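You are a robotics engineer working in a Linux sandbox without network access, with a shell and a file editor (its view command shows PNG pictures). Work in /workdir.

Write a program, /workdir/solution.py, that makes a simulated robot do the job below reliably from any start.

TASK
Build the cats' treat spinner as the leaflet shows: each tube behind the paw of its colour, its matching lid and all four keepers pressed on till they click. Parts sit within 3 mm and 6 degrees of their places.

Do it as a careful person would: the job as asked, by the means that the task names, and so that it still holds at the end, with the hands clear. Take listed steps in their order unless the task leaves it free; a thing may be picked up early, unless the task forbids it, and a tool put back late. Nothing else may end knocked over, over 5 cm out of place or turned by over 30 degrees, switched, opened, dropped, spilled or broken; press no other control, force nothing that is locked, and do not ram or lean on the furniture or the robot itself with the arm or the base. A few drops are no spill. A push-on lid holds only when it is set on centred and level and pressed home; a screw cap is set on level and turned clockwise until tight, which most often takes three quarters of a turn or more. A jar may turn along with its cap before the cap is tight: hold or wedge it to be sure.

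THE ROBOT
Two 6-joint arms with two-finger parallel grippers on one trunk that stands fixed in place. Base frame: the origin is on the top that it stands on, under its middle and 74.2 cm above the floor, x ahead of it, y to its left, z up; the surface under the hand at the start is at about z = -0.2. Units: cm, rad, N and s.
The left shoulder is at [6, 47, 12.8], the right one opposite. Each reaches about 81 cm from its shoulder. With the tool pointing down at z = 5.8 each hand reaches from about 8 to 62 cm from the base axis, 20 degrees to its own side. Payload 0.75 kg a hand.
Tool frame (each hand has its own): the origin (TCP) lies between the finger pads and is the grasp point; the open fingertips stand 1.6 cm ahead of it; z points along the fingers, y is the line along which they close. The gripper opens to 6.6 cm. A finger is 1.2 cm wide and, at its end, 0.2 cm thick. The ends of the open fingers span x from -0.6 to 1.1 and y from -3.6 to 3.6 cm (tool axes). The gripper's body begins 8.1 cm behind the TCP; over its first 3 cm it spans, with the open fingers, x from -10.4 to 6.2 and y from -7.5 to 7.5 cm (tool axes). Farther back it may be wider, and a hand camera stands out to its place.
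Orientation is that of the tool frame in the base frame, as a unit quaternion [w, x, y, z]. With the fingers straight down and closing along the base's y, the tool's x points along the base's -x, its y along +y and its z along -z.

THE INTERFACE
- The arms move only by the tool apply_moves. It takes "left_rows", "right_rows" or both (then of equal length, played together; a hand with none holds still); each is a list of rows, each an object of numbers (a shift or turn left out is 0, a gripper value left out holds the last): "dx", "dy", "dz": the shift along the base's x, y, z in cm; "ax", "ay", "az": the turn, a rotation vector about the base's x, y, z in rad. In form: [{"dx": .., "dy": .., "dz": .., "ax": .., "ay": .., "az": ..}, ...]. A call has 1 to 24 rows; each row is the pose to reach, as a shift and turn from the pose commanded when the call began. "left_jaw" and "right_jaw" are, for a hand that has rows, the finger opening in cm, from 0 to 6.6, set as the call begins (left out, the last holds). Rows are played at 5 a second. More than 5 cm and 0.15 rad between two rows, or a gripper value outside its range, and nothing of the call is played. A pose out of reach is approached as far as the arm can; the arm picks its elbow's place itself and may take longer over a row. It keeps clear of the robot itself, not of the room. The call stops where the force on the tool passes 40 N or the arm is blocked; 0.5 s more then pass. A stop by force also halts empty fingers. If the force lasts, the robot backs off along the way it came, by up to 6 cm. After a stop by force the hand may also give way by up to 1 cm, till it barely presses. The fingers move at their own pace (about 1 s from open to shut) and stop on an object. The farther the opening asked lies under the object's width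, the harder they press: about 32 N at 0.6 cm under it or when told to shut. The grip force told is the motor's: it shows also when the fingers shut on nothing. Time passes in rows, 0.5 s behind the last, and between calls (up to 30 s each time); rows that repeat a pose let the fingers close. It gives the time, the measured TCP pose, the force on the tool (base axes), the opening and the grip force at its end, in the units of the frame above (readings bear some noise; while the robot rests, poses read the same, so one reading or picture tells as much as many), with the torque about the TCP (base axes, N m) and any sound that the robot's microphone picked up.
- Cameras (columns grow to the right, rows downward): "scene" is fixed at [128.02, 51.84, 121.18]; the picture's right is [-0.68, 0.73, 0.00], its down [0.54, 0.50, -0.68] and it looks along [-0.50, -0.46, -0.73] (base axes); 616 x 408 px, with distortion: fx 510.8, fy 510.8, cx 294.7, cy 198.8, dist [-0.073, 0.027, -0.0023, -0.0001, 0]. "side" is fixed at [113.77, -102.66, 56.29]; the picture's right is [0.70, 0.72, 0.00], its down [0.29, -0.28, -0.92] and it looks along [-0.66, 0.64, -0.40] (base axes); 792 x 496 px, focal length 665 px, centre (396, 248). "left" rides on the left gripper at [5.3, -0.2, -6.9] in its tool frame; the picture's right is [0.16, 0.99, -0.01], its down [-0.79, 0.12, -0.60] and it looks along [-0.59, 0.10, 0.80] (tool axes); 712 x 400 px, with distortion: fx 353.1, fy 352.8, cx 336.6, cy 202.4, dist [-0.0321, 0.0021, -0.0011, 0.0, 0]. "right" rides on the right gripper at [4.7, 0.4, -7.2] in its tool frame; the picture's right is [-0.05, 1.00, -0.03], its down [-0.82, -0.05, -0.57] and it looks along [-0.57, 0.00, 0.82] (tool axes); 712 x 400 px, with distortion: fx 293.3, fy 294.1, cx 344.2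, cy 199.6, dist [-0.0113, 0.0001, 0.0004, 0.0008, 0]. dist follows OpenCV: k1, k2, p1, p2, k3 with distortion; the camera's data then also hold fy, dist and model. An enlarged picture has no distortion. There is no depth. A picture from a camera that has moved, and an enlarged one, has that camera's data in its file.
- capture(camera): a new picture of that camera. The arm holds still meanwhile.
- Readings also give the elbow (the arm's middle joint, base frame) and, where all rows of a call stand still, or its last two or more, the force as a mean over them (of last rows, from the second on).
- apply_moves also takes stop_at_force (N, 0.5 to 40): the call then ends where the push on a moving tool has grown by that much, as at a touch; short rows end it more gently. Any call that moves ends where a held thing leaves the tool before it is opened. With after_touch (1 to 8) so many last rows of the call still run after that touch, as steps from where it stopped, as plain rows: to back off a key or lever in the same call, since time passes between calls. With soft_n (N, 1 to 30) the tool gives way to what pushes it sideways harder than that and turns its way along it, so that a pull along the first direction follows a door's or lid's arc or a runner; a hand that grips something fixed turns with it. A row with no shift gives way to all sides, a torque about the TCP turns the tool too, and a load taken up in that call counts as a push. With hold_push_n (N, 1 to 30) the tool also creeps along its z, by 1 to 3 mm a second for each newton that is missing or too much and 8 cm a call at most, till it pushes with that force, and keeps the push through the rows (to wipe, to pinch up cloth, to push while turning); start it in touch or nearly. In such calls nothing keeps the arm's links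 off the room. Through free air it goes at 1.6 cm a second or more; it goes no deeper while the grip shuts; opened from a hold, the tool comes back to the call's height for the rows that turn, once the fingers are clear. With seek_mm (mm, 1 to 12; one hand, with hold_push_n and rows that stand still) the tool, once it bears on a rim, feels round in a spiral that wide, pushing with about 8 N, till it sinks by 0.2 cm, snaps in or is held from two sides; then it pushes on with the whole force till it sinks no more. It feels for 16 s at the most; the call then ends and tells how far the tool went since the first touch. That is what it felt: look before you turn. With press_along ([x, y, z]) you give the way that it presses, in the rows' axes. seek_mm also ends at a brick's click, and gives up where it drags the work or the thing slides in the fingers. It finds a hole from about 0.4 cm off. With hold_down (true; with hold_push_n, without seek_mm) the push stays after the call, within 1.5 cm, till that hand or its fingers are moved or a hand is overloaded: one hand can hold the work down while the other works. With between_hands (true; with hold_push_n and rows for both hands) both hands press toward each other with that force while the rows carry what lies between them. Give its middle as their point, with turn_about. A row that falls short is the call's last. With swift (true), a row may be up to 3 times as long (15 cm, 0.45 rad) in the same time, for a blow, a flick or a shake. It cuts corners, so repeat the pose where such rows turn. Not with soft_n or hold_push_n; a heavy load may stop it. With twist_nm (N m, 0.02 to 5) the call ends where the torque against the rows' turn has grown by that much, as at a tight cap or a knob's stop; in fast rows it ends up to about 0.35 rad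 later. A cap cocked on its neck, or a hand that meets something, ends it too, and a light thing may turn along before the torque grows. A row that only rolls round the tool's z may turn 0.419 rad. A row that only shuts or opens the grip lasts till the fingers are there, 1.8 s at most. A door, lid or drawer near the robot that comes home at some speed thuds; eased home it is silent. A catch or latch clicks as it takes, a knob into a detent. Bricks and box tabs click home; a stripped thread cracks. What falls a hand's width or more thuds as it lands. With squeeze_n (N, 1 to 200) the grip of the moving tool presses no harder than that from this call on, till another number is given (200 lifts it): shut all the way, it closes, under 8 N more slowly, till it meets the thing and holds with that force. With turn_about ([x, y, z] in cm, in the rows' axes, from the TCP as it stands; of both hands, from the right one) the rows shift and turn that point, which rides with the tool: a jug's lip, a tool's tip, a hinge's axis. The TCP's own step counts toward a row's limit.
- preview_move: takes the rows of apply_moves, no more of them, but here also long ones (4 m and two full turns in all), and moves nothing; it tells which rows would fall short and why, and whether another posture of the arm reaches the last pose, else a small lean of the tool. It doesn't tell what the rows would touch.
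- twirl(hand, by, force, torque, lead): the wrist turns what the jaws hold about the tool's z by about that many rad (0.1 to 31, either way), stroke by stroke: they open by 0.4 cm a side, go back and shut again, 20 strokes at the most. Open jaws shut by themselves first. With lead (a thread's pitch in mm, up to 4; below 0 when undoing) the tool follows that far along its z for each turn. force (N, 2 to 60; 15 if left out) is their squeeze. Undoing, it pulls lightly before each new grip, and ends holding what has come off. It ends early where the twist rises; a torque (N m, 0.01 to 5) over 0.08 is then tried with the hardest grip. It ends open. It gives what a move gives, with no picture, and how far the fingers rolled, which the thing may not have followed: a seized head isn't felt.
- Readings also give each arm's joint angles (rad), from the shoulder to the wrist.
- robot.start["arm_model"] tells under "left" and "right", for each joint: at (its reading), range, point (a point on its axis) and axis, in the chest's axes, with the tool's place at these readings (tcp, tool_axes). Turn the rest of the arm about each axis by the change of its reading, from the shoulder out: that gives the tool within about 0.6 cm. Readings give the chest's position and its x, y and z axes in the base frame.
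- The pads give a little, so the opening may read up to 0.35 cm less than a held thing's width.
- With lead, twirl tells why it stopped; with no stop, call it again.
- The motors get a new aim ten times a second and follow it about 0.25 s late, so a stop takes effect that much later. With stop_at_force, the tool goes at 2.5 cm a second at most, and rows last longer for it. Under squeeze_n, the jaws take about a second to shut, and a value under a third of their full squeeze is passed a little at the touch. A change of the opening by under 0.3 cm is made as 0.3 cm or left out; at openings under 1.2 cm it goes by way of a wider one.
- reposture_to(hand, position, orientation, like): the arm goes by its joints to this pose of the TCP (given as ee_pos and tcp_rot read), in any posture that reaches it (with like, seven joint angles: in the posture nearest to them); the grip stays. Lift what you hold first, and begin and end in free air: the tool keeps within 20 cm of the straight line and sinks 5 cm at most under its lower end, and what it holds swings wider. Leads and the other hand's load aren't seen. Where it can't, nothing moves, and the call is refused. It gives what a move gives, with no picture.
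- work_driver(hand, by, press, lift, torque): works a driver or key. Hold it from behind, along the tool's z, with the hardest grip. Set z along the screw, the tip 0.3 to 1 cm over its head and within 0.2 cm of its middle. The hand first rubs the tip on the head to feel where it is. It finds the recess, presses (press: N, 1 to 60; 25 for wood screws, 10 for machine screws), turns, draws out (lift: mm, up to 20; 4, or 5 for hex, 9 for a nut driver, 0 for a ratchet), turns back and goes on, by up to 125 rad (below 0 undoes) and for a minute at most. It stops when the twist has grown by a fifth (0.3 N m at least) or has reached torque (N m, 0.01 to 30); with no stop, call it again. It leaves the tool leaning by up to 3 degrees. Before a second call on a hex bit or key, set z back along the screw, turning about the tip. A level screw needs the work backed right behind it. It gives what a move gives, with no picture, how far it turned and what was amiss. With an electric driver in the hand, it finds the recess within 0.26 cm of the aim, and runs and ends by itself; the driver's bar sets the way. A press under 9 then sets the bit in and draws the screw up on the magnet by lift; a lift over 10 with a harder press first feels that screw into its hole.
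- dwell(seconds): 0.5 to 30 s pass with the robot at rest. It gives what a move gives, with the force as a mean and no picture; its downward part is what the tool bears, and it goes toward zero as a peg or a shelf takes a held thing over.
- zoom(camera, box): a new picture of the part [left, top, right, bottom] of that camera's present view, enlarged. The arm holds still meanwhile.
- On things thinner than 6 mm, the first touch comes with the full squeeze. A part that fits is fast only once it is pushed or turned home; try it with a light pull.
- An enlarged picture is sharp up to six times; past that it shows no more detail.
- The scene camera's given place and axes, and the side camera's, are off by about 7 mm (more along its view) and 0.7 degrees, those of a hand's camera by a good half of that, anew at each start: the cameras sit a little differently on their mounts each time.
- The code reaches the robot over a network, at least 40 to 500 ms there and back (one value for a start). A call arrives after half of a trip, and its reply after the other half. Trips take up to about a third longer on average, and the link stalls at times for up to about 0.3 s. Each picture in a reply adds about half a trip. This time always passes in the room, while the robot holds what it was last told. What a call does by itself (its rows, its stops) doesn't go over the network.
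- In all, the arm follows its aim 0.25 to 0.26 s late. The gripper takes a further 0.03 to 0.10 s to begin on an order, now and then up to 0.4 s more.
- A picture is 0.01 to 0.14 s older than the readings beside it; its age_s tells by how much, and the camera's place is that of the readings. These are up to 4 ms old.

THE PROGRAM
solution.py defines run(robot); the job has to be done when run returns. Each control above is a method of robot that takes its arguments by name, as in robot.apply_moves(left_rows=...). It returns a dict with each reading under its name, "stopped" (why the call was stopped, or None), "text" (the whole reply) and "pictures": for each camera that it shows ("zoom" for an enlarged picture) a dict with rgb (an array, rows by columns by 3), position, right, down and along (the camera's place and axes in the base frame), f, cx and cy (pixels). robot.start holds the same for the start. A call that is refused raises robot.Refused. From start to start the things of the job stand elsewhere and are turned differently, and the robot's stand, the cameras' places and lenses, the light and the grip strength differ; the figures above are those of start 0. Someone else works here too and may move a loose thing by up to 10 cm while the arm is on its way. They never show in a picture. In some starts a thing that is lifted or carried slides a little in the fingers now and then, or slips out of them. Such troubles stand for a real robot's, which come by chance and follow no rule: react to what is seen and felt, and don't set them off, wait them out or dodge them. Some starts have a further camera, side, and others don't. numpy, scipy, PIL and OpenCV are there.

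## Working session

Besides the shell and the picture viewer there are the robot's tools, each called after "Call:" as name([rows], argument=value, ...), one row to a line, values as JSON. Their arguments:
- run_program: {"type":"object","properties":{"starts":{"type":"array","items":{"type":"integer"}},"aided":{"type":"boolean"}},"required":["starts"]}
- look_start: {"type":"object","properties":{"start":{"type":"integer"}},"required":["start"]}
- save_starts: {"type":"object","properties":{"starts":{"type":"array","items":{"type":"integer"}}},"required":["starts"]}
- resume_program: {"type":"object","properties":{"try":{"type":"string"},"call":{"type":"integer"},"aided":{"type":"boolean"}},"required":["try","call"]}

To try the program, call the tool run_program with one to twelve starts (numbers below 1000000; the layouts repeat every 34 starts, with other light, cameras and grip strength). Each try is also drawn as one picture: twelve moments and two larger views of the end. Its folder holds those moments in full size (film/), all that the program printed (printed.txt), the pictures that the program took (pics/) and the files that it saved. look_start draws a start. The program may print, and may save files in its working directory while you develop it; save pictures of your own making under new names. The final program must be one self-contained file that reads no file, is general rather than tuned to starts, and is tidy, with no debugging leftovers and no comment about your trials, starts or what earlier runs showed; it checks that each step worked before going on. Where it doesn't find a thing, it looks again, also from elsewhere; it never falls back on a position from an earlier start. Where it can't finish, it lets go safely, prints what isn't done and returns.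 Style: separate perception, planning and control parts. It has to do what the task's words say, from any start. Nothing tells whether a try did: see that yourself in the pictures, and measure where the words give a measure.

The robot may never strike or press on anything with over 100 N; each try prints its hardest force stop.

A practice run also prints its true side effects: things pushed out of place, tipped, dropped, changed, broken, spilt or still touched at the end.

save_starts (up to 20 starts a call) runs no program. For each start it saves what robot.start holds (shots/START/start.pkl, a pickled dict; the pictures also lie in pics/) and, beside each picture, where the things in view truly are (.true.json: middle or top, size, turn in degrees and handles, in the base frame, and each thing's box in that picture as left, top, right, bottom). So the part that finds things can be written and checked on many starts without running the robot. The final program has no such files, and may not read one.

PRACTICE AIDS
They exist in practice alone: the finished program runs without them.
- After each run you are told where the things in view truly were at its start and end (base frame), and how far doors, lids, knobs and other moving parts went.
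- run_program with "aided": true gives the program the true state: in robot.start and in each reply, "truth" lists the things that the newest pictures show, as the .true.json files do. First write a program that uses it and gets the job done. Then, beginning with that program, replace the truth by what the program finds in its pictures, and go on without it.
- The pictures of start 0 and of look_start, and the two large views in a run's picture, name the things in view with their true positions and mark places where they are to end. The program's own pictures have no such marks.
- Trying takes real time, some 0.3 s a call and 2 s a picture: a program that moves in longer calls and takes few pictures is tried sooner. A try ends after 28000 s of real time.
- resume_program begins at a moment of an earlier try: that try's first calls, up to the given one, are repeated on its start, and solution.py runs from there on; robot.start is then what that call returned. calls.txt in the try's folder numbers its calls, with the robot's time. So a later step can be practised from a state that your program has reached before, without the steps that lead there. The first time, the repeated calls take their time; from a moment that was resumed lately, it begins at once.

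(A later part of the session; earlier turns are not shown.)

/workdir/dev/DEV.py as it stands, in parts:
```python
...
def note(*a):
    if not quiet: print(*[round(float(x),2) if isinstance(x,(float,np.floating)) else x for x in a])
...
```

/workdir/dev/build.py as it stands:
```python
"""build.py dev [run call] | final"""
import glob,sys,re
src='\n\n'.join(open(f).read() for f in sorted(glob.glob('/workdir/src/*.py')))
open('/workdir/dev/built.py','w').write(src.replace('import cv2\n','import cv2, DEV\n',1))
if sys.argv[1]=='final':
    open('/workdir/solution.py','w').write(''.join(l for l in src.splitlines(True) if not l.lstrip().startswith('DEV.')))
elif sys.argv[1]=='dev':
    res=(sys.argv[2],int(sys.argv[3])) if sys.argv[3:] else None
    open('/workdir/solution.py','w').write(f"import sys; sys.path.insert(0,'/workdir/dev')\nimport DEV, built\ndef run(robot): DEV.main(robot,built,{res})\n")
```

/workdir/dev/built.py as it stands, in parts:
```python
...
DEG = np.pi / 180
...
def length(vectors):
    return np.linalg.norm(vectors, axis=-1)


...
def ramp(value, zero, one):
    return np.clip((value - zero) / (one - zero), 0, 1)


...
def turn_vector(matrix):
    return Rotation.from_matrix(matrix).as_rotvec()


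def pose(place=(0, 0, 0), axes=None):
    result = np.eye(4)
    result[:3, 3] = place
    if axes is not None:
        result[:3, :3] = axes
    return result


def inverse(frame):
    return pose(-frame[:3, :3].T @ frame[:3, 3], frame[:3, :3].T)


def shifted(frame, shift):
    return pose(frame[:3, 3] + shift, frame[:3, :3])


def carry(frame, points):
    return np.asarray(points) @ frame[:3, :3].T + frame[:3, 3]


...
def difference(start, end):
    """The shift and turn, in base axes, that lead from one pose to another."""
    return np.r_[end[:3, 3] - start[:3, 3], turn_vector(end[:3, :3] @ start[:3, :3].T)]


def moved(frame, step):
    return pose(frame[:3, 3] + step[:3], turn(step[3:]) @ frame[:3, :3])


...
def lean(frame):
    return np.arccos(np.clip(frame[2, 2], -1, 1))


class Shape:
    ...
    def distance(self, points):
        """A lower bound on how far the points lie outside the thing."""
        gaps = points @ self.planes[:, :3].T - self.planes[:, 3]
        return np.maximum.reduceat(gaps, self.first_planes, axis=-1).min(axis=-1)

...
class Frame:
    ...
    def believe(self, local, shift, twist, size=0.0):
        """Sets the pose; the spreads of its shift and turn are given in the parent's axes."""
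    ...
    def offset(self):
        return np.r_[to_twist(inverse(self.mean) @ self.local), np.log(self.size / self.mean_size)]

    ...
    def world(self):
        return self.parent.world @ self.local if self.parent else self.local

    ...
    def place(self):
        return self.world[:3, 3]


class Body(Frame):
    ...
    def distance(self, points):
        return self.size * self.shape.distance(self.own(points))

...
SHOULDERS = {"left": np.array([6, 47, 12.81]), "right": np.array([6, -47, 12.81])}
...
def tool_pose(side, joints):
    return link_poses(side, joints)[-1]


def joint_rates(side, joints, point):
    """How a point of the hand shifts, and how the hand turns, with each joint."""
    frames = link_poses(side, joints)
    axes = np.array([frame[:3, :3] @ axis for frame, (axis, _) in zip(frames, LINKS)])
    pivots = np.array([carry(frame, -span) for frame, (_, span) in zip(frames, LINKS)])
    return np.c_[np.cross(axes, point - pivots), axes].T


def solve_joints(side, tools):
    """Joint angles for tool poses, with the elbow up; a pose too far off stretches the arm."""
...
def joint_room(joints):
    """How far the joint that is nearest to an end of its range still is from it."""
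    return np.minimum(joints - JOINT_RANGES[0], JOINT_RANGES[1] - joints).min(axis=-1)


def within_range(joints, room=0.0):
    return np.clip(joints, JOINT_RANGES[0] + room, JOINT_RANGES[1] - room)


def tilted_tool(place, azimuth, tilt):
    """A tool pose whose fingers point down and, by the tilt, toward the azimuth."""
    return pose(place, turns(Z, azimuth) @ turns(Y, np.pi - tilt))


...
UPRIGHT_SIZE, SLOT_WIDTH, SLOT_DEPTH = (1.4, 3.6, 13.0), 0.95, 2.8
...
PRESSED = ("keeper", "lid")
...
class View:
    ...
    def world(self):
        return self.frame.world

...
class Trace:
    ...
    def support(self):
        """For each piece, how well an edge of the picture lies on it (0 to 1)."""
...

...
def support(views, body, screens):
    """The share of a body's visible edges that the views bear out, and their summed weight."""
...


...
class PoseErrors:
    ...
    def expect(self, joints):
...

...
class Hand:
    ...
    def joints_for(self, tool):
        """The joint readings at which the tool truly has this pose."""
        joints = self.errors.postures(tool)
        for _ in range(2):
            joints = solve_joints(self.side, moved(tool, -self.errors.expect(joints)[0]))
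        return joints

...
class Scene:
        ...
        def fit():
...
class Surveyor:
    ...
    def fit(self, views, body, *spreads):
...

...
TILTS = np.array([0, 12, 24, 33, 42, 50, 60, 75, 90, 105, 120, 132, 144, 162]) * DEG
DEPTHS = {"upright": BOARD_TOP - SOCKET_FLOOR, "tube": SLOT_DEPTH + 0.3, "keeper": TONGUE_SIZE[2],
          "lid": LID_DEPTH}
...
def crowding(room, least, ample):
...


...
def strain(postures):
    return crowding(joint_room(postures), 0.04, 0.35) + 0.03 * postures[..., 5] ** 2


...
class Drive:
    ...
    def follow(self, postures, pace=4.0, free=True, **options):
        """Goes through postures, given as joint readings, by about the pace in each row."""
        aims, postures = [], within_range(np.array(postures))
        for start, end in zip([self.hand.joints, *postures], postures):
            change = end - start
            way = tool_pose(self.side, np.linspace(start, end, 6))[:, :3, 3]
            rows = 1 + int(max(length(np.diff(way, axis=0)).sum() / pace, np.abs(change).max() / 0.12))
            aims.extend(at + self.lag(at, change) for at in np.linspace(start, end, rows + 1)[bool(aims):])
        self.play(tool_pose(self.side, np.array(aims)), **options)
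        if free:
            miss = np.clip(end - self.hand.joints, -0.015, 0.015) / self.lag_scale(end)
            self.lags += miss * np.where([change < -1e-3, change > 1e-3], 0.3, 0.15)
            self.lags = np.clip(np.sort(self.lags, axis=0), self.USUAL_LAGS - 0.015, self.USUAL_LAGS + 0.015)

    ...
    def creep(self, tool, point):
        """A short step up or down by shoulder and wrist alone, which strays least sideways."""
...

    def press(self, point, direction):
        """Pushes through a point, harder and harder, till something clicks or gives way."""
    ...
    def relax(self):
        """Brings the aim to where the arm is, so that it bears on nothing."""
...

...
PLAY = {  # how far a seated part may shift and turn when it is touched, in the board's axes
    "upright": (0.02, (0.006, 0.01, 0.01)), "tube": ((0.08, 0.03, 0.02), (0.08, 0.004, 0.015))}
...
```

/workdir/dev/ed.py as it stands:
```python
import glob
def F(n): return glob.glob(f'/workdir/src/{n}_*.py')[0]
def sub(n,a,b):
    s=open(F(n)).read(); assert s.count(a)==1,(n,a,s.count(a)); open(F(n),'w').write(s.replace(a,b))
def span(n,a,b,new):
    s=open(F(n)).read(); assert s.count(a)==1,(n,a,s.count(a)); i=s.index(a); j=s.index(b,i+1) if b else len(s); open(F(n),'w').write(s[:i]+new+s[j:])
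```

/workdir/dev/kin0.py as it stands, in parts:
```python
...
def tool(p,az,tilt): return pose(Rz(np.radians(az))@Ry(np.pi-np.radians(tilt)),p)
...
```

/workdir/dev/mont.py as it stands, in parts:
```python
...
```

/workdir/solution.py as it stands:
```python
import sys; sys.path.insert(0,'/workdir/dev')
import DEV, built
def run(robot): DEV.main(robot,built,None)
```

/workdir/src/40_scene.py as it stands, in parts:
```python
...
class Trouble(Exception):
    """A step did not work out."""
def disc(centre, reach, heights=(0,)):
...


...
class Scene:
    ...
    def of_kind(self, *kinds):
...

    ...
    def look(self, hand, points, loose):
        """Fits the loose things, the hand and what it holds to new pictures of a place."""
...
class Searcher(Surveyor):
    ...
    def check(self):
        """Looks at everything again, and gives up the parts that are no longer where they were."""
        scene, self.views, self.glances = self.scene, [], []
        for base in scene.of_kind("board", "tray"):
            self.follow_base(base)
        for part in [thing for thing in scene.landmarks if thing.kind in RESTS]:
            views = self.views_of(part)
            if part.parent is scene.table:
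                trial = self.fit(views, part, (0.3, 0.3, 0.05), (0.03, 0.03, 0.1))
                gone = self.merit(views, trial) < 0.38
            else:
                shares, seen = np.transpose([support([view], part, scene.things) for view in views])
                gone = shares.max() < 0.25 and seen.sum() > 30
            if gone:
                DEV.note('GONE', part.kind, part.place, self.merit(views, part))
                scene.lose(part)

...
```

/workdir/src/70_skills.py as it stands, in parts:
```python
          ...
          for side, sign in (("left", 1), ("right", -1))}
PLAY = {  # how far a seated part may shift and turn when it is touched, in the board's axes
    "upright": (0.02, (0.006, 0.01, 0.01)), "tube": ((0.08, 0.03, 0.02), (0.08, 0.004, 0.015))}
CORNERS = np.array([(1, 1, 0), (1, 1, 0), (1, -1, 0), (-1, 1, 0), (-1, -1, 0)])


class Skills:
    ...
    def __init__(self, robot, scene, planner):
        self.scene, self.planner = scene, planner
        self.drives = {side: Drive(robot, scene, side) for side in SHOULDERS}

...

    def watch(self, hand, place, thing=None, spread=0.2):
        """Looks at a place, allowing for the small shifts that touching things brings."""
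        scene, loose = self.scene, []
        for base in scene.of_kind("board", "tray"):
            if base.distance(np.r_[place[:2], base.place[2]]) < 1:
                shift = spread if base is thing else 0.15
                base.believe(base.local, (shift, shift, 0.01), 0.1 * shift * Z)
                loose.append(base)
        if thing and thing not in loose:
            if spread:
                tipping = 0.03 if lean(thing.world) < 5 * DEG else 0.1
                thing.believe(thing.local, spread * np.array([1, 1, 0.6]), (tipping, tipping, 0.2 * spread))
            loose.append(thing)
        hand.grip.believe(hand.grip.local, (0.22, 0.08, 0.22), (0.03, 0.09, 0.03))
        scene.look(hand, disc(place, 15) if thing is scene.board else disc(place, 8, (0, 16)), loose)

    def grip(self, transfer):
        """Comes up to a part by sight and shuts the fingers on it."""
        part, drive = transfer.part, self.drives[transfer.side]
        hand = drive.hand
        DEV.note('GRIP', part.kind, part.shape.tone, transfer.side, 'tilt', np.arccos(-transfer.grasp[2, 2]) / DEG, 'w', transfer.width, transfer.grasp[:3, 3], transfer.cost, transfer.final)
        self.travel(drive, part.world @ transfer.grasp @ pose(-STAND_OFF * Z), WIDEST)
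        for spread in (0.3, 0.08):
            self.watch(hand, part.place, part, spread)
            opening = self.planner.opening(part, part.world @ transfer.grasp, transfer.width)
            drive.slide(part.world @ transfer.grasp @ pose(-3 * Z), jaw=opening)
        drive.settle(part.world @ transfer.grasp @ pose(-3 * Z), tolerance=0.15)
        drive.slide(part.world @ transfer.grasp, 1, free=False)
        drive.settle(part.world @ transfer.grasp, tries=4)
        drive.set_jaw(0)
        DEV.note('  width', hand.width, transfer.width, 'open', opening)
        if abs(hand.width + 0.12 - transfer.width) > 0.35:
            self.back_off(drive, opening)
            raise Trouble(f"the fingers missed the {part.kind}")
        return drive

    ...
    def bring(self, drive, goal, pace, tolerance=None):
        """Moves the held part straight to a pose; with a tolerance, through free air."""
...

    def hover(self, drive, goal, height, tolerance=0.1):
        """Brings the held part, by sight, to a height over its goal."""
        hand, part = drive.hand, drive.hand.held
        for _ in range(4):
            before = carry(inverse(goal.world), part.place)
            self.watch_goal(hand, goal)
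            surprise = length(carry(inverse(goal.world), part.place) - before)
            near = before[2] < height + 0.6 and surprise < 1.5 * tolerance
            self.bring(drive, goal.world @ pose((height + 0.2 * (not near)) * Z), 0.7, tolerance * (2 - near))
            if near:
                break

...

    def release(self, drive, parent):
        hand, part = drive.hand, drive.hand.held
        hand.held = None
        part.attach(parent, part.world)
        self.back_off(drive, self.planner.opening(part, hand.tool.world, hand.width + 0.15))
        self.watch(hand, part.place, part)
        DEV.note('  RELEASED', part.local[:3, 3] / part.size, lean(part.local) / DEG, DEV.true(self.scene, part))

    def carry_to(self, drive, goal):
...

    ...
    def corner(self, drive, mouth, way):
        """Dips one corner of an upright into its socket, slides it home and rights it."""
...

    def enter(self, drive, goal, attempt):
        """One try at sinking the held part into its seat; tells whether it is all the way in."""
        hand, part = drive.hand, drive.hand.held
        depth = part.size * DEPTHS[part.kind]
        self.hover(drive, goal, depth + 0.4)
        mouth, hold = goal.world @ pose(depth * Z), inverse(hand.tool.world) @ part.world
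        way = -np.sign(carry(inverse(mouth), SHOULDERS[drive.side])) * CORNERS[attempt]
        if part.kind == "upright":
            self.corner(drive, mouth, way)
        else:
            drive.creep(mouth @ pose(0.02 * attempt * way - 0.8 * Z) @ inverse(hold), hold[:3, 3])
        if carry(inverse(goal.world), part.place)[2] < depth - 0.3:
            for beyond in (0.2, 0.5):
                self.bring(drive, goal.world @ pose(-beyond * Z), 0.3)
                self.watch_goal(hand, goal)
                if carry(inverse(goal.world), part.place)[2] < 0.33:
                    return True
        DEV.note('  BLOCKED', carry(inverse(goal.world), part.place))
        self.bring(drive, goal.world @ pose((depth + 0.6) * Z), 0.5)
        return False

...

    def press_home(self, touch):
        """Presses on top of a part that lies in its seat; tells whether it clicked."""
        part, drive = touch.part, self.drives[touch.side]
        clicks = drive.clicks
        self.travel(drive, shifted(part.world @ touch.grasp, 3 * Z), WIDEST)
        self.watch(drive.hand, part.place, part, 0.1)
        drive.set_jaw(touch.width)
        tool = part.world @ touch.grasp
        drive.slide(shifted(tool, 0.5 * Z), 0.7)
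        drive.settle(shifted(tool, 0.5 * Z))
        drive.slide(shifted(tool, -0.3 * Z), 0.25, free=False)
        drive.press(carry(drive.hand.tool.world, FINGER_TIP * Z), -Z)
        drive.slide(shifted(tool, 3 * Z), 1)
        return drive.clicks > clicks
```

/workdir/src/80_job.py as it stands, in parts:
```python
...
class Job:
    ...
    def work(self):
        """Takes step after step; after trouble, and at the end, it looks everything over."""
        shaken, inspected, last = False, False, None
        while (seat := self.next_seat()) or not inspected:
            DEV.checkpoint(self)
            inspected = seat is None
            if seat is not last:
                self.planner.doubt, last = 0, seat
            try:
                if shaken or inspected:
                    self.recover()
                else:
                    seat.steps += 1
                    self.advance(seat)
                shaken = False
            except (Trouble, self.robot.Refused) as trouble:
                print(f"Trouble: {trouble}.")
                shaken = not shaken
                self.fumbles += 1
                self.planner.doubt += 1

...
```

```bash
cd /workdir/dev; python3 - <<'E'
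from ed import *
sub(15,'''def tilted_tool(''','''def nearest_joints(side, tool):
    """Joints within range for a tool pose; if need be, the tool leans to get to its place."""
    joints, weights = solve_joints(side, tool), np.repeat((1, 6), 3)
    free = joints == within_range(joints)
    for _ in range(0 if free.all() else 5):
        joints = within_range(joints)
        here = tool_pose(side, joints)
        rates = weights[:, None] * joint_rates(side, joints, here[:3, 3]) * free
        miss = weights * difference(here, tool)
        joints = joints + np.linalg.solve(rates.T @ rates + np.eye(6), rates.T @ miss)
    return within_range(joints)


def tilted_tool(''')
sub(35,'''            joints = solve_joints(self.side, moved(tool, -self.errors.expect(joints)[0]))''','''            joints = nearest_joints(self.side, moved(tool, -self.errors.expect(joints)[0]))''')
sub(60,'''        aims, postures = [], within_range(np.array(postures))
''','''        aims = []
        postures = [nearest_joints(self.side, tool_pose(self.side, each)) for each in postures]
''')
sub(50,'''    return crowding(joint_room(postures), 0.04, 0.35) + 0.03 * postures[..., 5] ** 2
''','''    """Joints near their ends cost, as do a stretched elbow and a rolled wrist."""
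    return (crowding(joint_room(postures), 0.04, 0.35) + ramp(postures[..., 2], 1.05, 0.5) ** 2
            + 0.03 * postures[..., 5] ** 2)
''')
sub(70,'''PLAY = {  # how far a seated part may shift and turn when it is touched, in the board's axes
    "upright": (0.02, (0.006, 0.01, 0.01)), "tube": ((0.08, 0.03, 0.02), (0.08, 0.004, 0.015))}
CORNERS = np.array([(1, 1, 0), (1, 1, 0), (1, -1, 0), (-1, 1, 0), (-1, -1, 0)])
''','''PLAY = {  # how far a seated part may shift and turn when it is touched, in the board's axes
    "upright": (0.03, (0.006, 0.01, 0.01)), "tube": ((0.1, 0.05, 0.04), (0.1, 0.006, 0.015))}
BEARERS = {"tube": "upright", "keeper": "upright", "lid": "tube"}
CORNERS = np.array([(1, 1, 0), (1, 1, 0), (-1, 1, 0), (1, -1, 0), (-1, -1, 0), (1, 1, 0)])
''')
span(70,'    def watch(self','    def grip(self','''    def watch(self, hand, place, thing=None, spread=0.2, bearers=()):
        """Looks at a place, allowing for the small shifts that touching things brings."""
        scene, loose = self.scene, []
        for base in scene.of_kind("board", "tray"):
            if base.distance(np.r_[place[:2], base.place[2]]) < 1:
                shift = spread if base is thing else 0.15
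                base.believe(base.local, (shift, shift, 0.01), 0.1 * shift * Z)
                loose.append(base)
        self.let_swing_back()
        self.touched = bearers
        for bearer in bearers:
            bearer.believe(bearer.local, *PLAY[bearer.kind])
            loose.append(bearer)
        if thing and thing not in loose:
            tipping = 0.03 if lean(thing.world) < 5 * DEG else 0.1
            thing.believe(thing.local, spread * (1 - 0.4 * Z), (tipping, tipping, 0.2 * spread))
            loose.append(thing)
        hand.grip.believe(hand.grip.local, (0.22, 0.08, 0.22), (0.03, 0.09, 0.03))
        scene.look(hand, disc(place, 15) if thing is scene.board else disc(place, 8, (0, 16)), loose)

    def let_swing_back(self):
        """The seated parts that were touched last are back at rest once they are let be."""
        for bearer in self.touched:
            bearer.local = bearer.mean
        self.touched = ()

    def watch_goal(self, hand, goal):
        """Looks at the held part and at those that are to bear it; gives its pose in the goal."""
        scene, part = self.scene, hand.held
        bearers = [other for other in scene.of_kind(BEARERS.get(part.kind))
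                   if other.parent is scene.board and length((other.place - goal.place)[:2]) < 5]
        self.watch(hand, goal.place, bearers=bearers)
        if len(bearers) == 2 and goal.parent is scene.board:
            slots = [carry(each.local, each.size * UPRIGHT_SIZE[2] * Z) for each in bearers]
            goal.local[:2, 3] = np.mean(slots, axis=0)[:2]
        DEV.miss(self.scene, hand, goal)
        return inverse(goal.world) @ part.world

''')
sub(70,'''        self.scene, self.planner = scene, planner
''','''        self.scene, self.planner, self.touched = scene, planner, ()
''')
span(70,'    def hover(self','    def release(self','''    def creep(self, drive, goal, tries=1):
        """Takes the held part a short way to a pose, as exactly sideways as the arm can."""
        hand = drive.hand
        hold = inverse(hand.tool.world) @ hand.held.world
        for _ in range(tries):
            drive.creep(goal @ inverse(hold), hold[:3, 3])
            DEV.note('  creep', hand.held.place - goal[:3, 3])
            if length((hand.held.place - goal[:3, 3]) * (1, 1, 0.15)) < 0.045:
                break

    def hover(self, drive, goal, height):
        """Brings the held part, by sight, to a height over its goal."""
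        for _ in range(6):
            miss = self.watch_goal(drive.hand, goal)
            near = length((miss[:3, 3] - height * Z) * (1, 1, 0.5)) < 0.25
            if near and length(turn_vector(miss[:3, :3])) < 3.5 * DEG:
                return
            self.bring(drive, goal.world @ pose(height * Z), 0.7, 0.13)
        raise Trouble(f"the {drive.hand.held.kind} cannot be lined up with its seat")

''')
span(70,'    def enter(self','    def press_home','''    def sink(self, drive, seat, beyond):
        """Lowers the held part step by step, for as long as it follows."""
        part, before = drive.hand.held, np.inf
        while 0.1 - beyond < (height := carry(inverse(seat), part.place)[2]) < before - 0.35:
            self.bring(drive, seat @ pose((max(height - 0.6, 0) - beyond) * Z), 0.3)
            DEV.note('  sink', carry(inverse(seat), part.place), drive.reply[drive.side + '_force'])
            before = height if height > 0.6 else -np.inf

    def enter(self, drive, goal, attempt):
        """One try at sinking the held part into its seat; tells whether it is all the way in."""
        hand, part, board = drive.hand, drive.hand.held, self.scene.board
        depth = part.size * DEPTHS[part.kind]
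        self.hover(drive, goal, depth + 0.55)
        seat = goal.world
        if part.kind == "upright":
            way = -np.sign(carry(inverse(seat), SHOULDERS[drive.side])) * CORNERS[attempt]
            self.corner(drive, seat @ pose(depth * Z), way)
        else:
            aside = shifted(seat, min(0.06 * attempt, 0.15) * board.world[:3, :3] @ CORNERS[attempt])
            self.creep(drive, aside @ pose((depth + 0.3) * Z), 3)
            self.creep(drive, aside @ pose((depth - 0.7) * Z))
        for beyond in (0.2, 0.5):
            self.sink(drive, seat, beyond)
            miss = self.watch_goal(hand, goal)
            if length(miss[:2, 3]) > 0.45 or lean(miss) > 7 * DEG or miss[2, 3] > depth - 0.5:
                break
            if miss[2, 3] < 0.33:
                return True
        DEV.note('  BLOCKED', miss[:3, 3])
        self.bring(drive, seat @ pose((depth + 0.7) * Z), 0.5)
        return False

    def insert(self, drive, goal):
        """Puts the held part into its seat and, if it is made to click, presses it."""
        part = drive.hand.held
        self.carry_to(drive, goal)
        if not any(self.enter(drive, goal, attempt) for attempt in range(len(CORNERS))):
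            raise Trouble(f"the {part.kind} does not go into its seat")
        if part.kind in PRESSED:
            drive.press(part.place, -goal.world[:3, 2])
        drive.relax()

''')
sub(50,'"tube": SLOT_DEPTH + 0.3,','"tube": SLOT_DEPTH,')
sub(80,'''                shaken = not shaken
''','''                self.skills.let_swing_back()
                shaken = not shaken
''')
sub(40,'''                shares, seen = np.transpose([support([view], part, scene.things) for view in views])
                gone = shares.max() < 0.25 and seen.sum() > 30
''','''                seated = part.local
                self.fit(views, part, 0.15, 0.03)
                shares, seen = np.transpose([support([view], part, scene.things) for view in views])
                DEV.note('  seated', part.kind, shares, seen, part.offset()[:6] * [1, 1, 1, 57, 57, 57])
                part.local, gone = seated, shares.max() < 0.33 and seen.sum() > 30
''')
E
python3 build.py dev; grep -n "ckpt" ../runs/026_start1020/log.txt | sed -n 18,26p
```

```text
167:== ckpt 234 t=357 real 424
181:== ckpt 259 t=385 real 457
191:== ckpt 275 t=403 real 474
205:== ckpt 298 t=428 real 504
215:== ckpt 316 t=451 real 525
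230:== ckpt 339 t=476 real 555
240:== ckpt 355 t=494 real 572
254:== ckpt 378 t=518 real 601
265:== ckpt 398 t=543 real 623
```

```bash
cd /workdir/dev; python3 - <<'E'
from ed import *
sub(70,'''        part, before = drive.hand.held, np.inf
''','''        part = drive.hand.held
        before = part.size * DEPTHS[part.kind]
''')
E
python3 build.py dev; cat > seg <<'E'
#!/bin/bash
# seg RUN from_look to_look [exclude]
cd /workdir; W=${W:-150} dev/log $1 "route|^plan|ckpt|stops so far: [0-9], the hardest at [0-9]* N\$${4:+|$4}" | sed 's/ grip \[[^]]*\]//; s/ tool \[[^]]*\]//; s/ c[0-9]* t=[0-9]*//; s/TRUE err \[[^]]*\]//' | awk -v a="look $2 " -v b="look $3 " 'index($0,a){p=1} index($0,b){p=0} p'
E
chmod +x seg; ./seg 026_start32 56 61; grep -E "board (plan|stays)|BOARD" ../runs/026_start12/log.txt; cd ..; python3 dev/mont.py view/a.jpg 1 1800 runs/026_start32/look/057.jpg
```

```text
 look 56 own .73 board [.76 .88 .84] upright [.79 .84 .9]
 part-goal [.11 .1 3.55] [-.18 -.07 -.9] base lean .0  tilt 0 foot,top [4.35 17.31]
 look 57 own .72 board [.75 .9 .81] upright [.71 .83 .93]
 part-goal [-.01 -.05 2.29] [.07 -.02 -.21] base lean .0  tilt 0 foot,top [3.16 16.12]
 BLOCKED [.26 -.22 1.72]
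 look 58 own .70 board [.76 .9 .8] upright [.77 .82 .92]
 part-goal [-.01 -.1 2.47] [.29 -.57 -.36] base lean .0  tilt 1 foot,top [3.26 16.32]
 BLOCKED [.01 -.2 1.71]
 look 59 own .71 board [.75 .89 .81] upright [.78 .81 .91]
 part-goal [-.09 .14 2.36] [-.06 .02 -.22] base lean .0  tilt 0 foot,top [3.16 16.22]
 look 60 own .72 board [.72 .9 .77] upright [.69 .81 .82]
 part-goal [.05 -.01 -.02] [.42 -.55 .13] base lean .0  tilt 1 foot,top [.79 13.85]
board stays 49.15
board plan 7.07 [-10.5   -1.5  -17.91]
  BOARD off goal [1.81 0.8  4.73]
board stays 22.39
board plan 4.8 [-4.5  -1.5   8.95]
  BOARD off goal [1.13 0.87 1.38]
board stays 6.31
board plan 4.36 [-1.5  0.   0. ]
  BOARD off goal [0.74 0.44 0.82]
```

View /workdir/view/a.jpg

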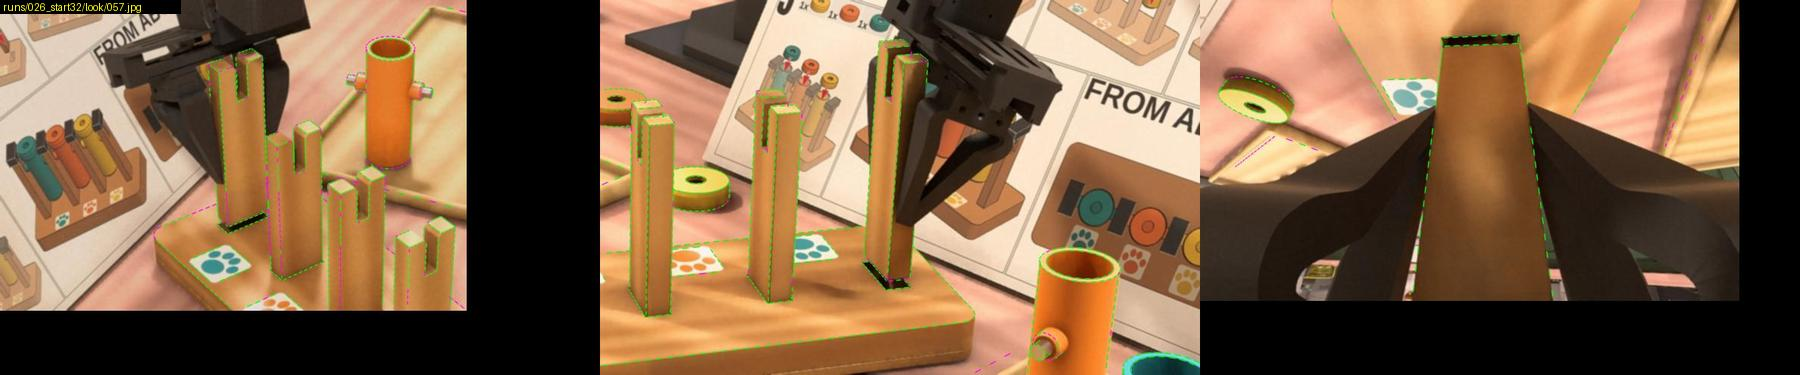

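```bash
cd /workdir/dev; python3 - <<'E'
from ed import *
sub(70,'[(1, 1, 0), (1, 1, 0), (-1, 1, 0), (1, -1, 0), (-1, -1, 0), (1, 1, 0)]','[(1, 1, 0), (1, -1, 0), (-1, 1, 0), (1, 1, 0), (-1, -1, 0), (1, -1, 0)]')
E
python3 build.py dev
```

```text
(no output)
```

Call:
run_program(starts=[1020,1025,2001,2002], aided=true)

```text
start 1020: the program ran to its end; ended at 1019 s after 845 calls; force stops 0; side effects: none; picture: runs/027_start1020/film.png
truly, at the start (base frame, cm): spinner board middle [50.0, -9.1, 1.0], turned 90.0 degrees; slotted upright middle [53.3, -47.0, 6.4], turned -83.0 degrees; slotted upright middle [51.1, -38.6, 6.4], turned -85.0 degrees; slotted upright middle [51.9, -35.0, 6.4], turned -83.0 degrees; slotted upright middle [51.1, -28.9, 6.4], turned -83.0 degrees; treat tube middle [52.8, 24.2, 5.0], turned -78.0 degrees; treat tube middle [48.6, 15.5, 5.0], turned 90.0 degrees; treat tube middle [48.6, 30.9, 5.0], turned 7.0 degrees; black keeper middle [64.2, -45.7, 1.7], turned 97.0 degrees; black keeper middle [63.4, -39.7, 1.7], turned 97.0 degrees; black keeper middle [60.1, -35.1, 1.6], turned -160.0 degrees; black keeper middle [62.0, -27.6, 1.7], turned -71.0 degrees; tube lid middle [60.8, 24.6, 0.9], turned 50.0 degrees; tube lid middle [60.6, 17.3, 0.9], turned -59.0 degrees; tube lid middle [58.7, 36.3, 0.9], turned -157.0 degrees; green shorts middle [33.7, -70.2, 3.4], its own corners (two of the hem, then the upper outer ends) [[29.9, -75.2, 0.3], [40.8, -72.8, 0.3], [42.6, -75.0, 2.7], [29.8, -79.5, 0.7]], the middle of its top edge [42.3, -70.7, 4.7], 20% lying open
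truly, at the end (base frame, cm): spinner board middle [41.7, -9.8, 1.0], turned 80.0 degrees; slotted upright middle [43.5, 0.0, 6.7], turned -100.0 degrees; slotted upright middle [42.3, -6.5, 6.7], turned -100.0 degrees; slotted upright middle [41.1, -13.1, 6.7], turned -100.0 degrees; slotted upright middle [40.0, -19.6, 6.7], turned -100.0 degrees; treat tube middle [40.6, -16.3, 9.1], turned -100.0 degrees; treat tube middle [41.7, -9.8, 9.1], turned 80.0 degrees; treat tube middle [42.9, -3.3, 9.1], turned -100.0 degrees; black keeper middle [42.3, -6.5, 12.8], turned 79.0 degrees; black keeper middle [41.1, -13.1, 12.8], turned 80.0 degrees; black keeper middle [43.5, 0.0, 12.8], turned -101.0 degrees; black keeper middle [40.0, -19.6, 12.8], turned -100.0 degrees; tube lid middle [40.6, -16.3, 13.5], turned 79.0 degrees; tube lid middle [41.7, -9.8, 13.5], turned -132.0 degrees; tube lid middle [42.9, -3.3, 13.5], turned 171.0 degrees; green shorts middle [33.7, -70.2, 3.4], its own corners (two of the hem, then the upper outer ends) [[29.9, -75.2, 0.3], [40.8, -72.8, 0.3], [42.6, -75.0, 2.7], [29.8, -79.5, 0.7]], the middle of its top edge [42.3, -70.7, 4.7], 20% lying open

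start 1025: the program ran to its end; ended at 1754 s after 1028 calls; force stops 0; side effects: none; picture: runs/027_start1025/film.png
truly, at the start (base frame, cm): spinner board middle [44.2, -12.7, 0.4], turned 100.0 degrees; slotted upright middle [43.6, -55.0, 6.2], turned -93.0 degrees; slotted upright middle [43.9, -48.5, 6.2], turned -93.0 degrees; slotted upright middle [44.2, -42.0, 6.2], turned -95.0 degrees; slotted upright middle [44.0, -37.9, 6.2], turned -101.0 degrees; treat tube middle [45.0, 31.4, 4.7], turned -121.0 degrees; treat tube middle [47.0, 21.1, 4.7], turned -31.0 degrees; treat tube middle [40.7, 13.2, 4.7], turned 7.0 degrees; black keeper middle [55.2, -55.5, 1.2], turned 87.0 degrees; black keeper middle [54.1, -47.9, 1.2], turned -93.0 degrees; black keeper middle [54.3, -43.0, 1.2], turned -91.0 degrees; black keeper middle [55.8, -38.4, 1.1], turned -105.0 degrees; tube lid middle [57.0, 32.2, 0.3], turned 174.0 degrees; tube lid middle [55.1, 12.2, 0.3], turned -144.0 degrees; tube lid middle [55.3, 19.7, 0.3], turned 101.0 degrees; treat spinner leaflet middle [20.5, -16.7, 11.6], turned 85.0 degrees
truly, at the end (base frame, cm): spinner board middle [40.4, -13.2, 0.4], turned 99.0 degrees; slotted upright middle [39.8, -9.7, 6.5], turned -81.0 degrees; slotted upright middle [38.7, -2.7, 6.5], turned -81.0 degrees; slotted upright middle [41.0, -16.7, 6.5], turned -81.0 degrees; slotted upright middle [42.1, -23.7, 6.5], turned -81.0 degrees; treat tube middle [41.5, -20.1, 9.0], turned -81.0 degrees; treat tube middle [40.4, -13.1, 9.0], turned -80.0 degrees; treat tube middle [39.3, -6.2, 9.0], turned -81.0 degrees; black keeper middle [41.0, -16.7, 13.0], turned -81.0 degrees; black keeper middle [42.1, -23.7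, 13.0], turned 100.0 degrees; black keeper middle [39.8, -9.7, 13.0], turned 99.0 degrees; black keeper middle [38.7, -2.7, 13.0], turned -81.0 degrees; tube lid middle [41.5, -20.1, 13.8], turned -151.0 degrees; tube lid middle [40.4, -13.1, 13.8], turned -60.0 degrees; tube lid middle [39.3, -6.2, 13.8], turned 109.0 degrees; green shorts middle [26.6, -74.3, 2.7], its own corners (two of the hem, then the upper outer ends) [[22.8, -79.2, -0.4], [33.7, -77.0, -0.4], [35.4, -79.2, 2.1], [22.7, -83.4, -0.1]], the middle of its top edge [35.2, -74.9, 4.0], 18% lying open

start 2001: the program ran to its end; ended at 1436 s after 1204 calls; force stops 0; side effects: none; picture: runs/027_start2001/film.png
truly, at the start (base frame, cm): spinner board middle [48.9, -12.2, 0.6], turned 104.0 degrees; slotted upright middle [41.5, -54.9, 6.5], turned -90.0 degrees; slotted upright middle [41.6, -48.3, 6.5], turned -90.0 degrees; slotted upright middle [41.6, -41.7, 6.5], turned -90.0 degrees; slotted upright middle [41.6, -35.1, 6.5], turned -90.0 degrees; treat tube middle [41.9, 18.8, 4.9], turned -26.0 degrees; treat tube middle [45.0, 11.9, 4.9], turned -84.0 degrees; treat tube middle [38.1, 29.5, 4.9], turned -59.0 degrees; black keeper middle [53.4, -55.0, 1.4], turned 90.0 degrees; black keeper middle [53.5, -48.3, 1.4], turned 90.0 degrees; black keeper middle [53.5, -41.7, 1.4], turned -90.0 degrees; black keeper middle [53.5, -35.1, 1.4], turned -90.0 degrees; tube lid middle [53.7, 23.3, 0.4], turned 159.0 degrees; tube lid middle [54.0, 15.9, 0.4], turned -8.0 degrees; tube lid middle [50.8, 31.5, 0.4], turned -93.0 degrees; treat spinner leaflet middle [17.2, -14.8, 12.4], turned 91.0 degrees
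truly, at the end (base frame, cm): spinner board middle [48.9, -12.2, 0.6], turned 104.0 degrees; slotted upright middle [51.6, -22.6, 6.8], turned 104.0 degrees; slotted upright middle [49.8, -15.6, 6.8], turned 104.0 degrees; slotted upright middle [46.3, -1.7, 6.8], turned -76.0 degrees; slotted upright middle [48.0, -8.6, 6.8], turned -76.0 degrees; treat tube middle [50.8, -19.1, 9.4], turned -76.0 degrees; treat tube middle [48.9, -12.1, 9.4], turned 105.0 degrees; treat tube middle [47.1, -5.1, 9.4], turned -76.0 degrees; black keeper middle [46.3, -1.7, 13.4], turned -76.0 degrees; black keeper middle [51.6, -22.6, 13.4], turned 104.0 degrees; black keeper middle [49.8, -15.6, 13.4], turned -76.0 degrees; black keeper middle [48.0, -8.6, 13.4], turned -76.0 degrees; tube lid middle [50.7, -19.1, 14.2], turned -2.0 degrees; tube lid middle [48.9, -12.1, 14.2], turned 8.0 degrees; tube lid middle [47.1, -5.1, 14.2], turned -93.0 degrees; green shorts middle [25.4, -74.2, 2.8], its own corners (two of the hem, then the upper outer ends) [[21.5, -79.1, -0.2], [32.5, -77.0, -0.2], [34.2, -79.2, 2.2], [21.3, -83.4, 0.1]], the middle of its top edge [34.0, -74.9, 4.2], 19% lying open

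start 2002: the program ran to its end; ended at 1153 s after 818 calls; force stops 0; side effects: none; picture: runs/027_start2002/film.png
truly, at the start (base frame, cm): spinner board middle [47.1, -8.3, 1.0], turned 92.0 degrees; slotted upright middle [49.4, -50.3, 7.0], turned -82.0 degrees; slotted upright middle [48.4, -43.7, 7.0], turned -82.0 degrees; slotted upright middle [47.4, -37.0, 7.0], turned -82.0 degrees; slotted upright middle [46.5, -30.4, 7.0], turned -82.0 degrees; treat tube middle [41.7, 21.5, 5.4], turned 69.0 degrees; treat tube middle [42.2, 11.7, 5.4], turned -55.0 degrees; treat tube middle [40.4, 28.4, 5.4], turned -162.0 degrees; black keeper middle [61.3, -48.6, 1.8], turned -94.0 degrees; black keeper middle [60.3, -42.0, 1.8], turned 98.0 degrees; black keeper middle [59.4, -35.3, 1.8], turned 98.0 degrees; black keeper middle [58.4, -28.7, 1.8], turned 98.0 degrees; tube lid middle [54.5, 20.1, 0.9], turned 101.0 degrees; tube lid middle [52.8, 28.0, 0.9], turned 59.0 degrees; tube lid middle [52.7, 12.9, 0.9], turned 40.0 degrees; treat spinner leaflet middle [18.5, -8.2, 12.6], turned 102.0 degrees
truly, at the end (base frame, cm): spinner board middle [37.6, -8.9, 1.0], turned 98.0 degrees; slotted upright middle [39.2, -19.7, 7.3], turned 98.0 degrees; slotted upright middle [38.2, -12.5, 7.3], turned 98.0 degrees; slotted upright middle [37.1, -5.2, 7.3], turned 98.0 degrees; slotted upright middle [36.0, 2.0, 7.3], turned 98.0 degrees; treat tube middle [38.8, -16.1, 9.9], turned 98.0 degrees; treat tube middle [37.7, -8.8, 9.9], turned -82.0 degrees; treat tube middle [36.6, -1.6, 9.9], turned 98.0 degrees; black keeper middle [39.2, -19.7, 14.0], turned -82.0 degrees; black keeper middle [38.2, -12.5, 14.0], turned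 -81.0 degrees; black keeper middle [37.1, -5.2, 14.0], turned 99.0 degrees; black keeper middle [36.0, 2.0, 14.0], turned 99.0 degrees; tube lid middle [38.7, -16.1, 14.8], turned -174.0 degrees; tube lid middle [37.7, -8.8, 14.8], turned -24.0 degrees; tube lid middle [36.6, -1.6, 14.8], turned 4.0 degrees; green shorts middle [34.0, -71.0, 3.3], its own corners (two of the hem, then the upper outer ends) [[30.6, -76.3, 0.1], [41.3, -73.1, 0.2], [43.2, -75.2, 2.6], [30.8, -80.0, 0.2]], the middle of its top edge [42.6, -70.9, 4.5], 19% lying open
```

```bash
cd /workdir; dev/sum
```

```text
027_start1020 s=.95 bR24 bR12 lL42> lR12 uR42 uR24!B32!B34!B36 uR24 uR24 tL33 tL42!W64!W65!B67 tL50!W74!W75 kR33p14 kR33p14 kR12p18 kR33!W101!W102!W103p14 lL33p18!W113 lL42p14 lR12!W123p18 END calls 845 real 1265 cpu 164
027_start1025 s=1.01 bR24 lL24> lR24 lL33> lR24 uR24 uR24 uR12 uR0 tL33 tL50 tL33> tR12 kR33p18 kR24p14 kR0p18 kR0 
   [c678 l105] Trouble: the keeper is not seen where it should be.
   [c693 l105] FOUND keeper [52.22 -47.8 1.34] 40.99 [.83 .29] TRUE err [-.07 .07 -.02] tilt 41 foot,top [-.69 4.24]
   kR24p18 lL33 
   [c748 l114] Trouble: the lid is not seen where it should be.
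   [c767 l114] FOUND lid [45.28 20.9 -.09] .89 [.59 .47] TRUE err [-.05 -.08 -.11] tilt 0 foot,top [.49 1.77]
   lL33p14 lR12!B128!B130p14 lR0!B139!B141!W143!B143!B145!B147!B149 
   [c907 l149] Trouble: the lid does not go into its seat.
   [c979 l149] held .63 [-.02 .01 .01 -. -. .]
  p18 END calls 1028 real 1899 cpu 248
027_start2001 
   [c0 l0] WEED lid [50.34 31.78 -.14] .39 49.44
   s=1.04 lL33> lR12 lL33> lR24!W24!W25 
   [c173 l25] Trouble: the lid is not seen where it should be.
   [c210 l25] FOUND lid [49.06 -45.99 -.06] .34 [.74 .51] TRUE err [-.1 -.21 .] tilt 0 foot,top [.58 1.84]
   uR12> uL33 uR42 uR42 uR24!B60 tL42 tL24> tR42 tL24> tR33!W93!W94!W95!B95!W96!W97 
   [c620 l98] UNSEATED tube [-7.23 -.01 11.83] .02
   tR33 kR12> kL42p18 kR33p14 kR42p18 kR24p14 lL42p9 lR33!W152!B152!W154!B154!W155!W156!B156!W159!B159!B161!W162!B163 
   [c972 l163] Trouble: the lid does not go into its seat.
   [c1045 l163] held .62 [.07 .02 -.06 .01 -.01 -.]
  !W166!B166!W168!B168!W170!B170!W172!B172!W173p9 lR24!W178!B181!B183p9 END calls 1204 real 1794 cpu 314
027_start2002 
   [c0 l0] WEED upright [48.63 -43.17 .37] .33 32.31
   s=1.04 bR12 lL24> lR0 uR33 uR24 uR0 uR0 tL24 tL42 tL0> tR33 kR24p14 kR12p14 kR0p18 kR0p14 lL24!W102p18 lL33!W112!B112p18 lR0!W118!W121p18 END calls 818 real 1331 cpu 179
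```

```bash
cd /workdir/dev; ./seg 027_start1025 138 146 | sed 's/board \[[^]]*\]//'; echo; ./seg 027_start2001 150 157 | sed 's/board \[[^]]*\]//'; cd ..; python3 dev/mont.py view/a.jpg 1 2000 runs/027_start1025/look/139.jpg runs/027_start2001/look/15[12].jpg
```

```text
 look 138 own .66  tube [.55 .55 .07] moved .13 lid [.7 .74 .7]
 part-goal [-.11 -.04 1.56] [.45 .04 .05] base lean .04  tilt 1 foot,top [15.37 16.75]
 creep [-.01 -.05 -.17]
 creep [.13 -.05 -.06]
 creep [-.1 -.11 .01]
 creep [-.01 .04 .45]
 look 139 own .57  tube [.58 .63 .07] moved .17 lid [.66 .78 .71]
 part-goal [.09 -.11 .74] [3.46 6.39 -.31] base lean 5.18  tilt 2 foot,top [14.49 16.06]
 BLOCKED [.09 -.11 .74]
 look 140 own .64  tube [.55 .57 .15] moved .11 lid [.66 .74 .7]
 part-goal [.13 .03 1.67] [-.09 -.1 .16] base lean .01  tilt 1 foot,top [15.47 16.85]
 creep [-.03 -.13 -.14]
 creep [.02 -. -.01]
 creep [.04 .03 .63]
 look 141 own .66  tube [.55 .65 .09] moved .11 lid [.61 .78 .7]
 part-goal [.26 -.13 .87] [1.49 3.16 .01] base lean 2.47  tilt 1 foot,top [14.68 16.06]
 BLOCKED [.26 -.13 .87]
 look 142 own .64  tube [.56 .6 .09] moved .11 lid [.67 .73 .68]
 part-goal [.01 .06 1.57] [-.6 1.51 .1] base lean .15  tilt 2 foot,top [15.27 16.75]
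 creep [.1 -.02 .07]
 creep [.02 -. .08]
 creep [.1 .07 .31]
 sink [-.02 .19 .38] [1.5, 3.2, 6.0]
 WIDE [.7 .11 .69 .65] [.72 .27 .66 .69]
 look 143 own .49  tube [.46 .16 .17] moved .70 lid [.36 .74 .77]
 part-goal [-.25 -.67 .22] [7.54 10.19 -.25] base lean 13.18  tilt 2 foot,top [14.19 15.67
 BLOCKED [-.25 -.67 .22]
 look 144 own .57  tube [.54 .59 .18] moved .21 lid [.63 .74 .68]
 part-goal [.07 -.1 1.7] [.52 .57 .36] base lean .17  tilt 0 foot,top [15.47 16.85]
 creep [.2 .02 .3]
 creep [-.07 -.01 .05]
 creep [.03 -.03 .07]
 creep [.01 -.02 .38]
 look 145 own .64  tube [.54 .63 .11] moved .13 lid [.59 .77 .71]
 part-goal [.1 .07 .67] [.88 10.73 .17] base lean 3.2  tilt 8 foot,top [14.09 16.26]
 BLOCKED [.1 .07 .67]

 look 150 own .57  tube [.71 .7 .63] moved .11 lid [.06 .6 .7]
 part-goal [.07 -.12 2.72] [-.13 .57 .23] base lean .34  tilt 1 foot,top [16.45 17.81]
 look 151 own .62  tube [.83 .66 .74] moved .23 lid [. .66 .69]
 part-goal [.11 -.18 1.42] [.37 -.15 -.26] base lean .2  tilt 1 foot,top [15.19 16.65]
 creep [-.08 -.01 -.15]
 creep [.06 .02 .]
 creep [.1 -.03 -.03]
 creep [.03 .12 .53]
 WIDE [.78 .7 .6 .84] [.79 .8 .6 .86]
 look 152 own .62  tube [.79 .87 .73] moved .30 lid [. .49 .66]
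 part-goal [.07 -.03 .77] [-1.8 .3 -.06] base lean .32  tilt 3 foot,top [14.52 16.16]
 BLOCKED [.07 -.03 .77]
 look 153 own .63  tube [.81 .62 .71] moved .24 lid [. .7 .64]
 part-goal [-.01 -.03 1.53] [-.52 .09 .05] base lean .25  tilt 2 foot,top [15.29 16.74]
 creep [.04 -.01 -.04]
 creep [-.03 .17 .66]
 WIDE [.78 .68 .55 .77] [.79 .79 .55 .81]
 look 154 own .58  tube [.71 .87 .73] moved .34 lid [. .53 .6]
 part-goal [.18 .11 .84] [-1.05 1.46 .6] base lean .62  tilt 1 foot,top [14.71 16.16]
 BLOCKED [.18 .11 .84]
 WIDE [.79 .63 .64 .83] [.79 .74 .63 .89]
 look 155 own .63  tube [.79 .71 .76] moved .28 lid [. .69 .65]
 part-goal [.1 .07 1.6] [.09 -1.05 -.1] base lean 1.24  tilt 1 foot,top [15.39 16.84]
 creep [-.09 .02 -.24]
 creep [.06 -.1 -.24]
 creep [.02 -.03 -.1]
 creep [.09 .08 .47]
 WIDE [.76 .51 .64 .75] [.78 .8 .64 .85]
 look 156 own .61  tube [.58 .87 .78] moved .39 lid [. .56 .72]
 part-goal [-.04 -.24 .72] [-1.06 -3.2 -3.78] base lean 3.95  tilt 0 foot,top [14.61 15.97]
 BLOCKED [-.04 -.24 .72]
```

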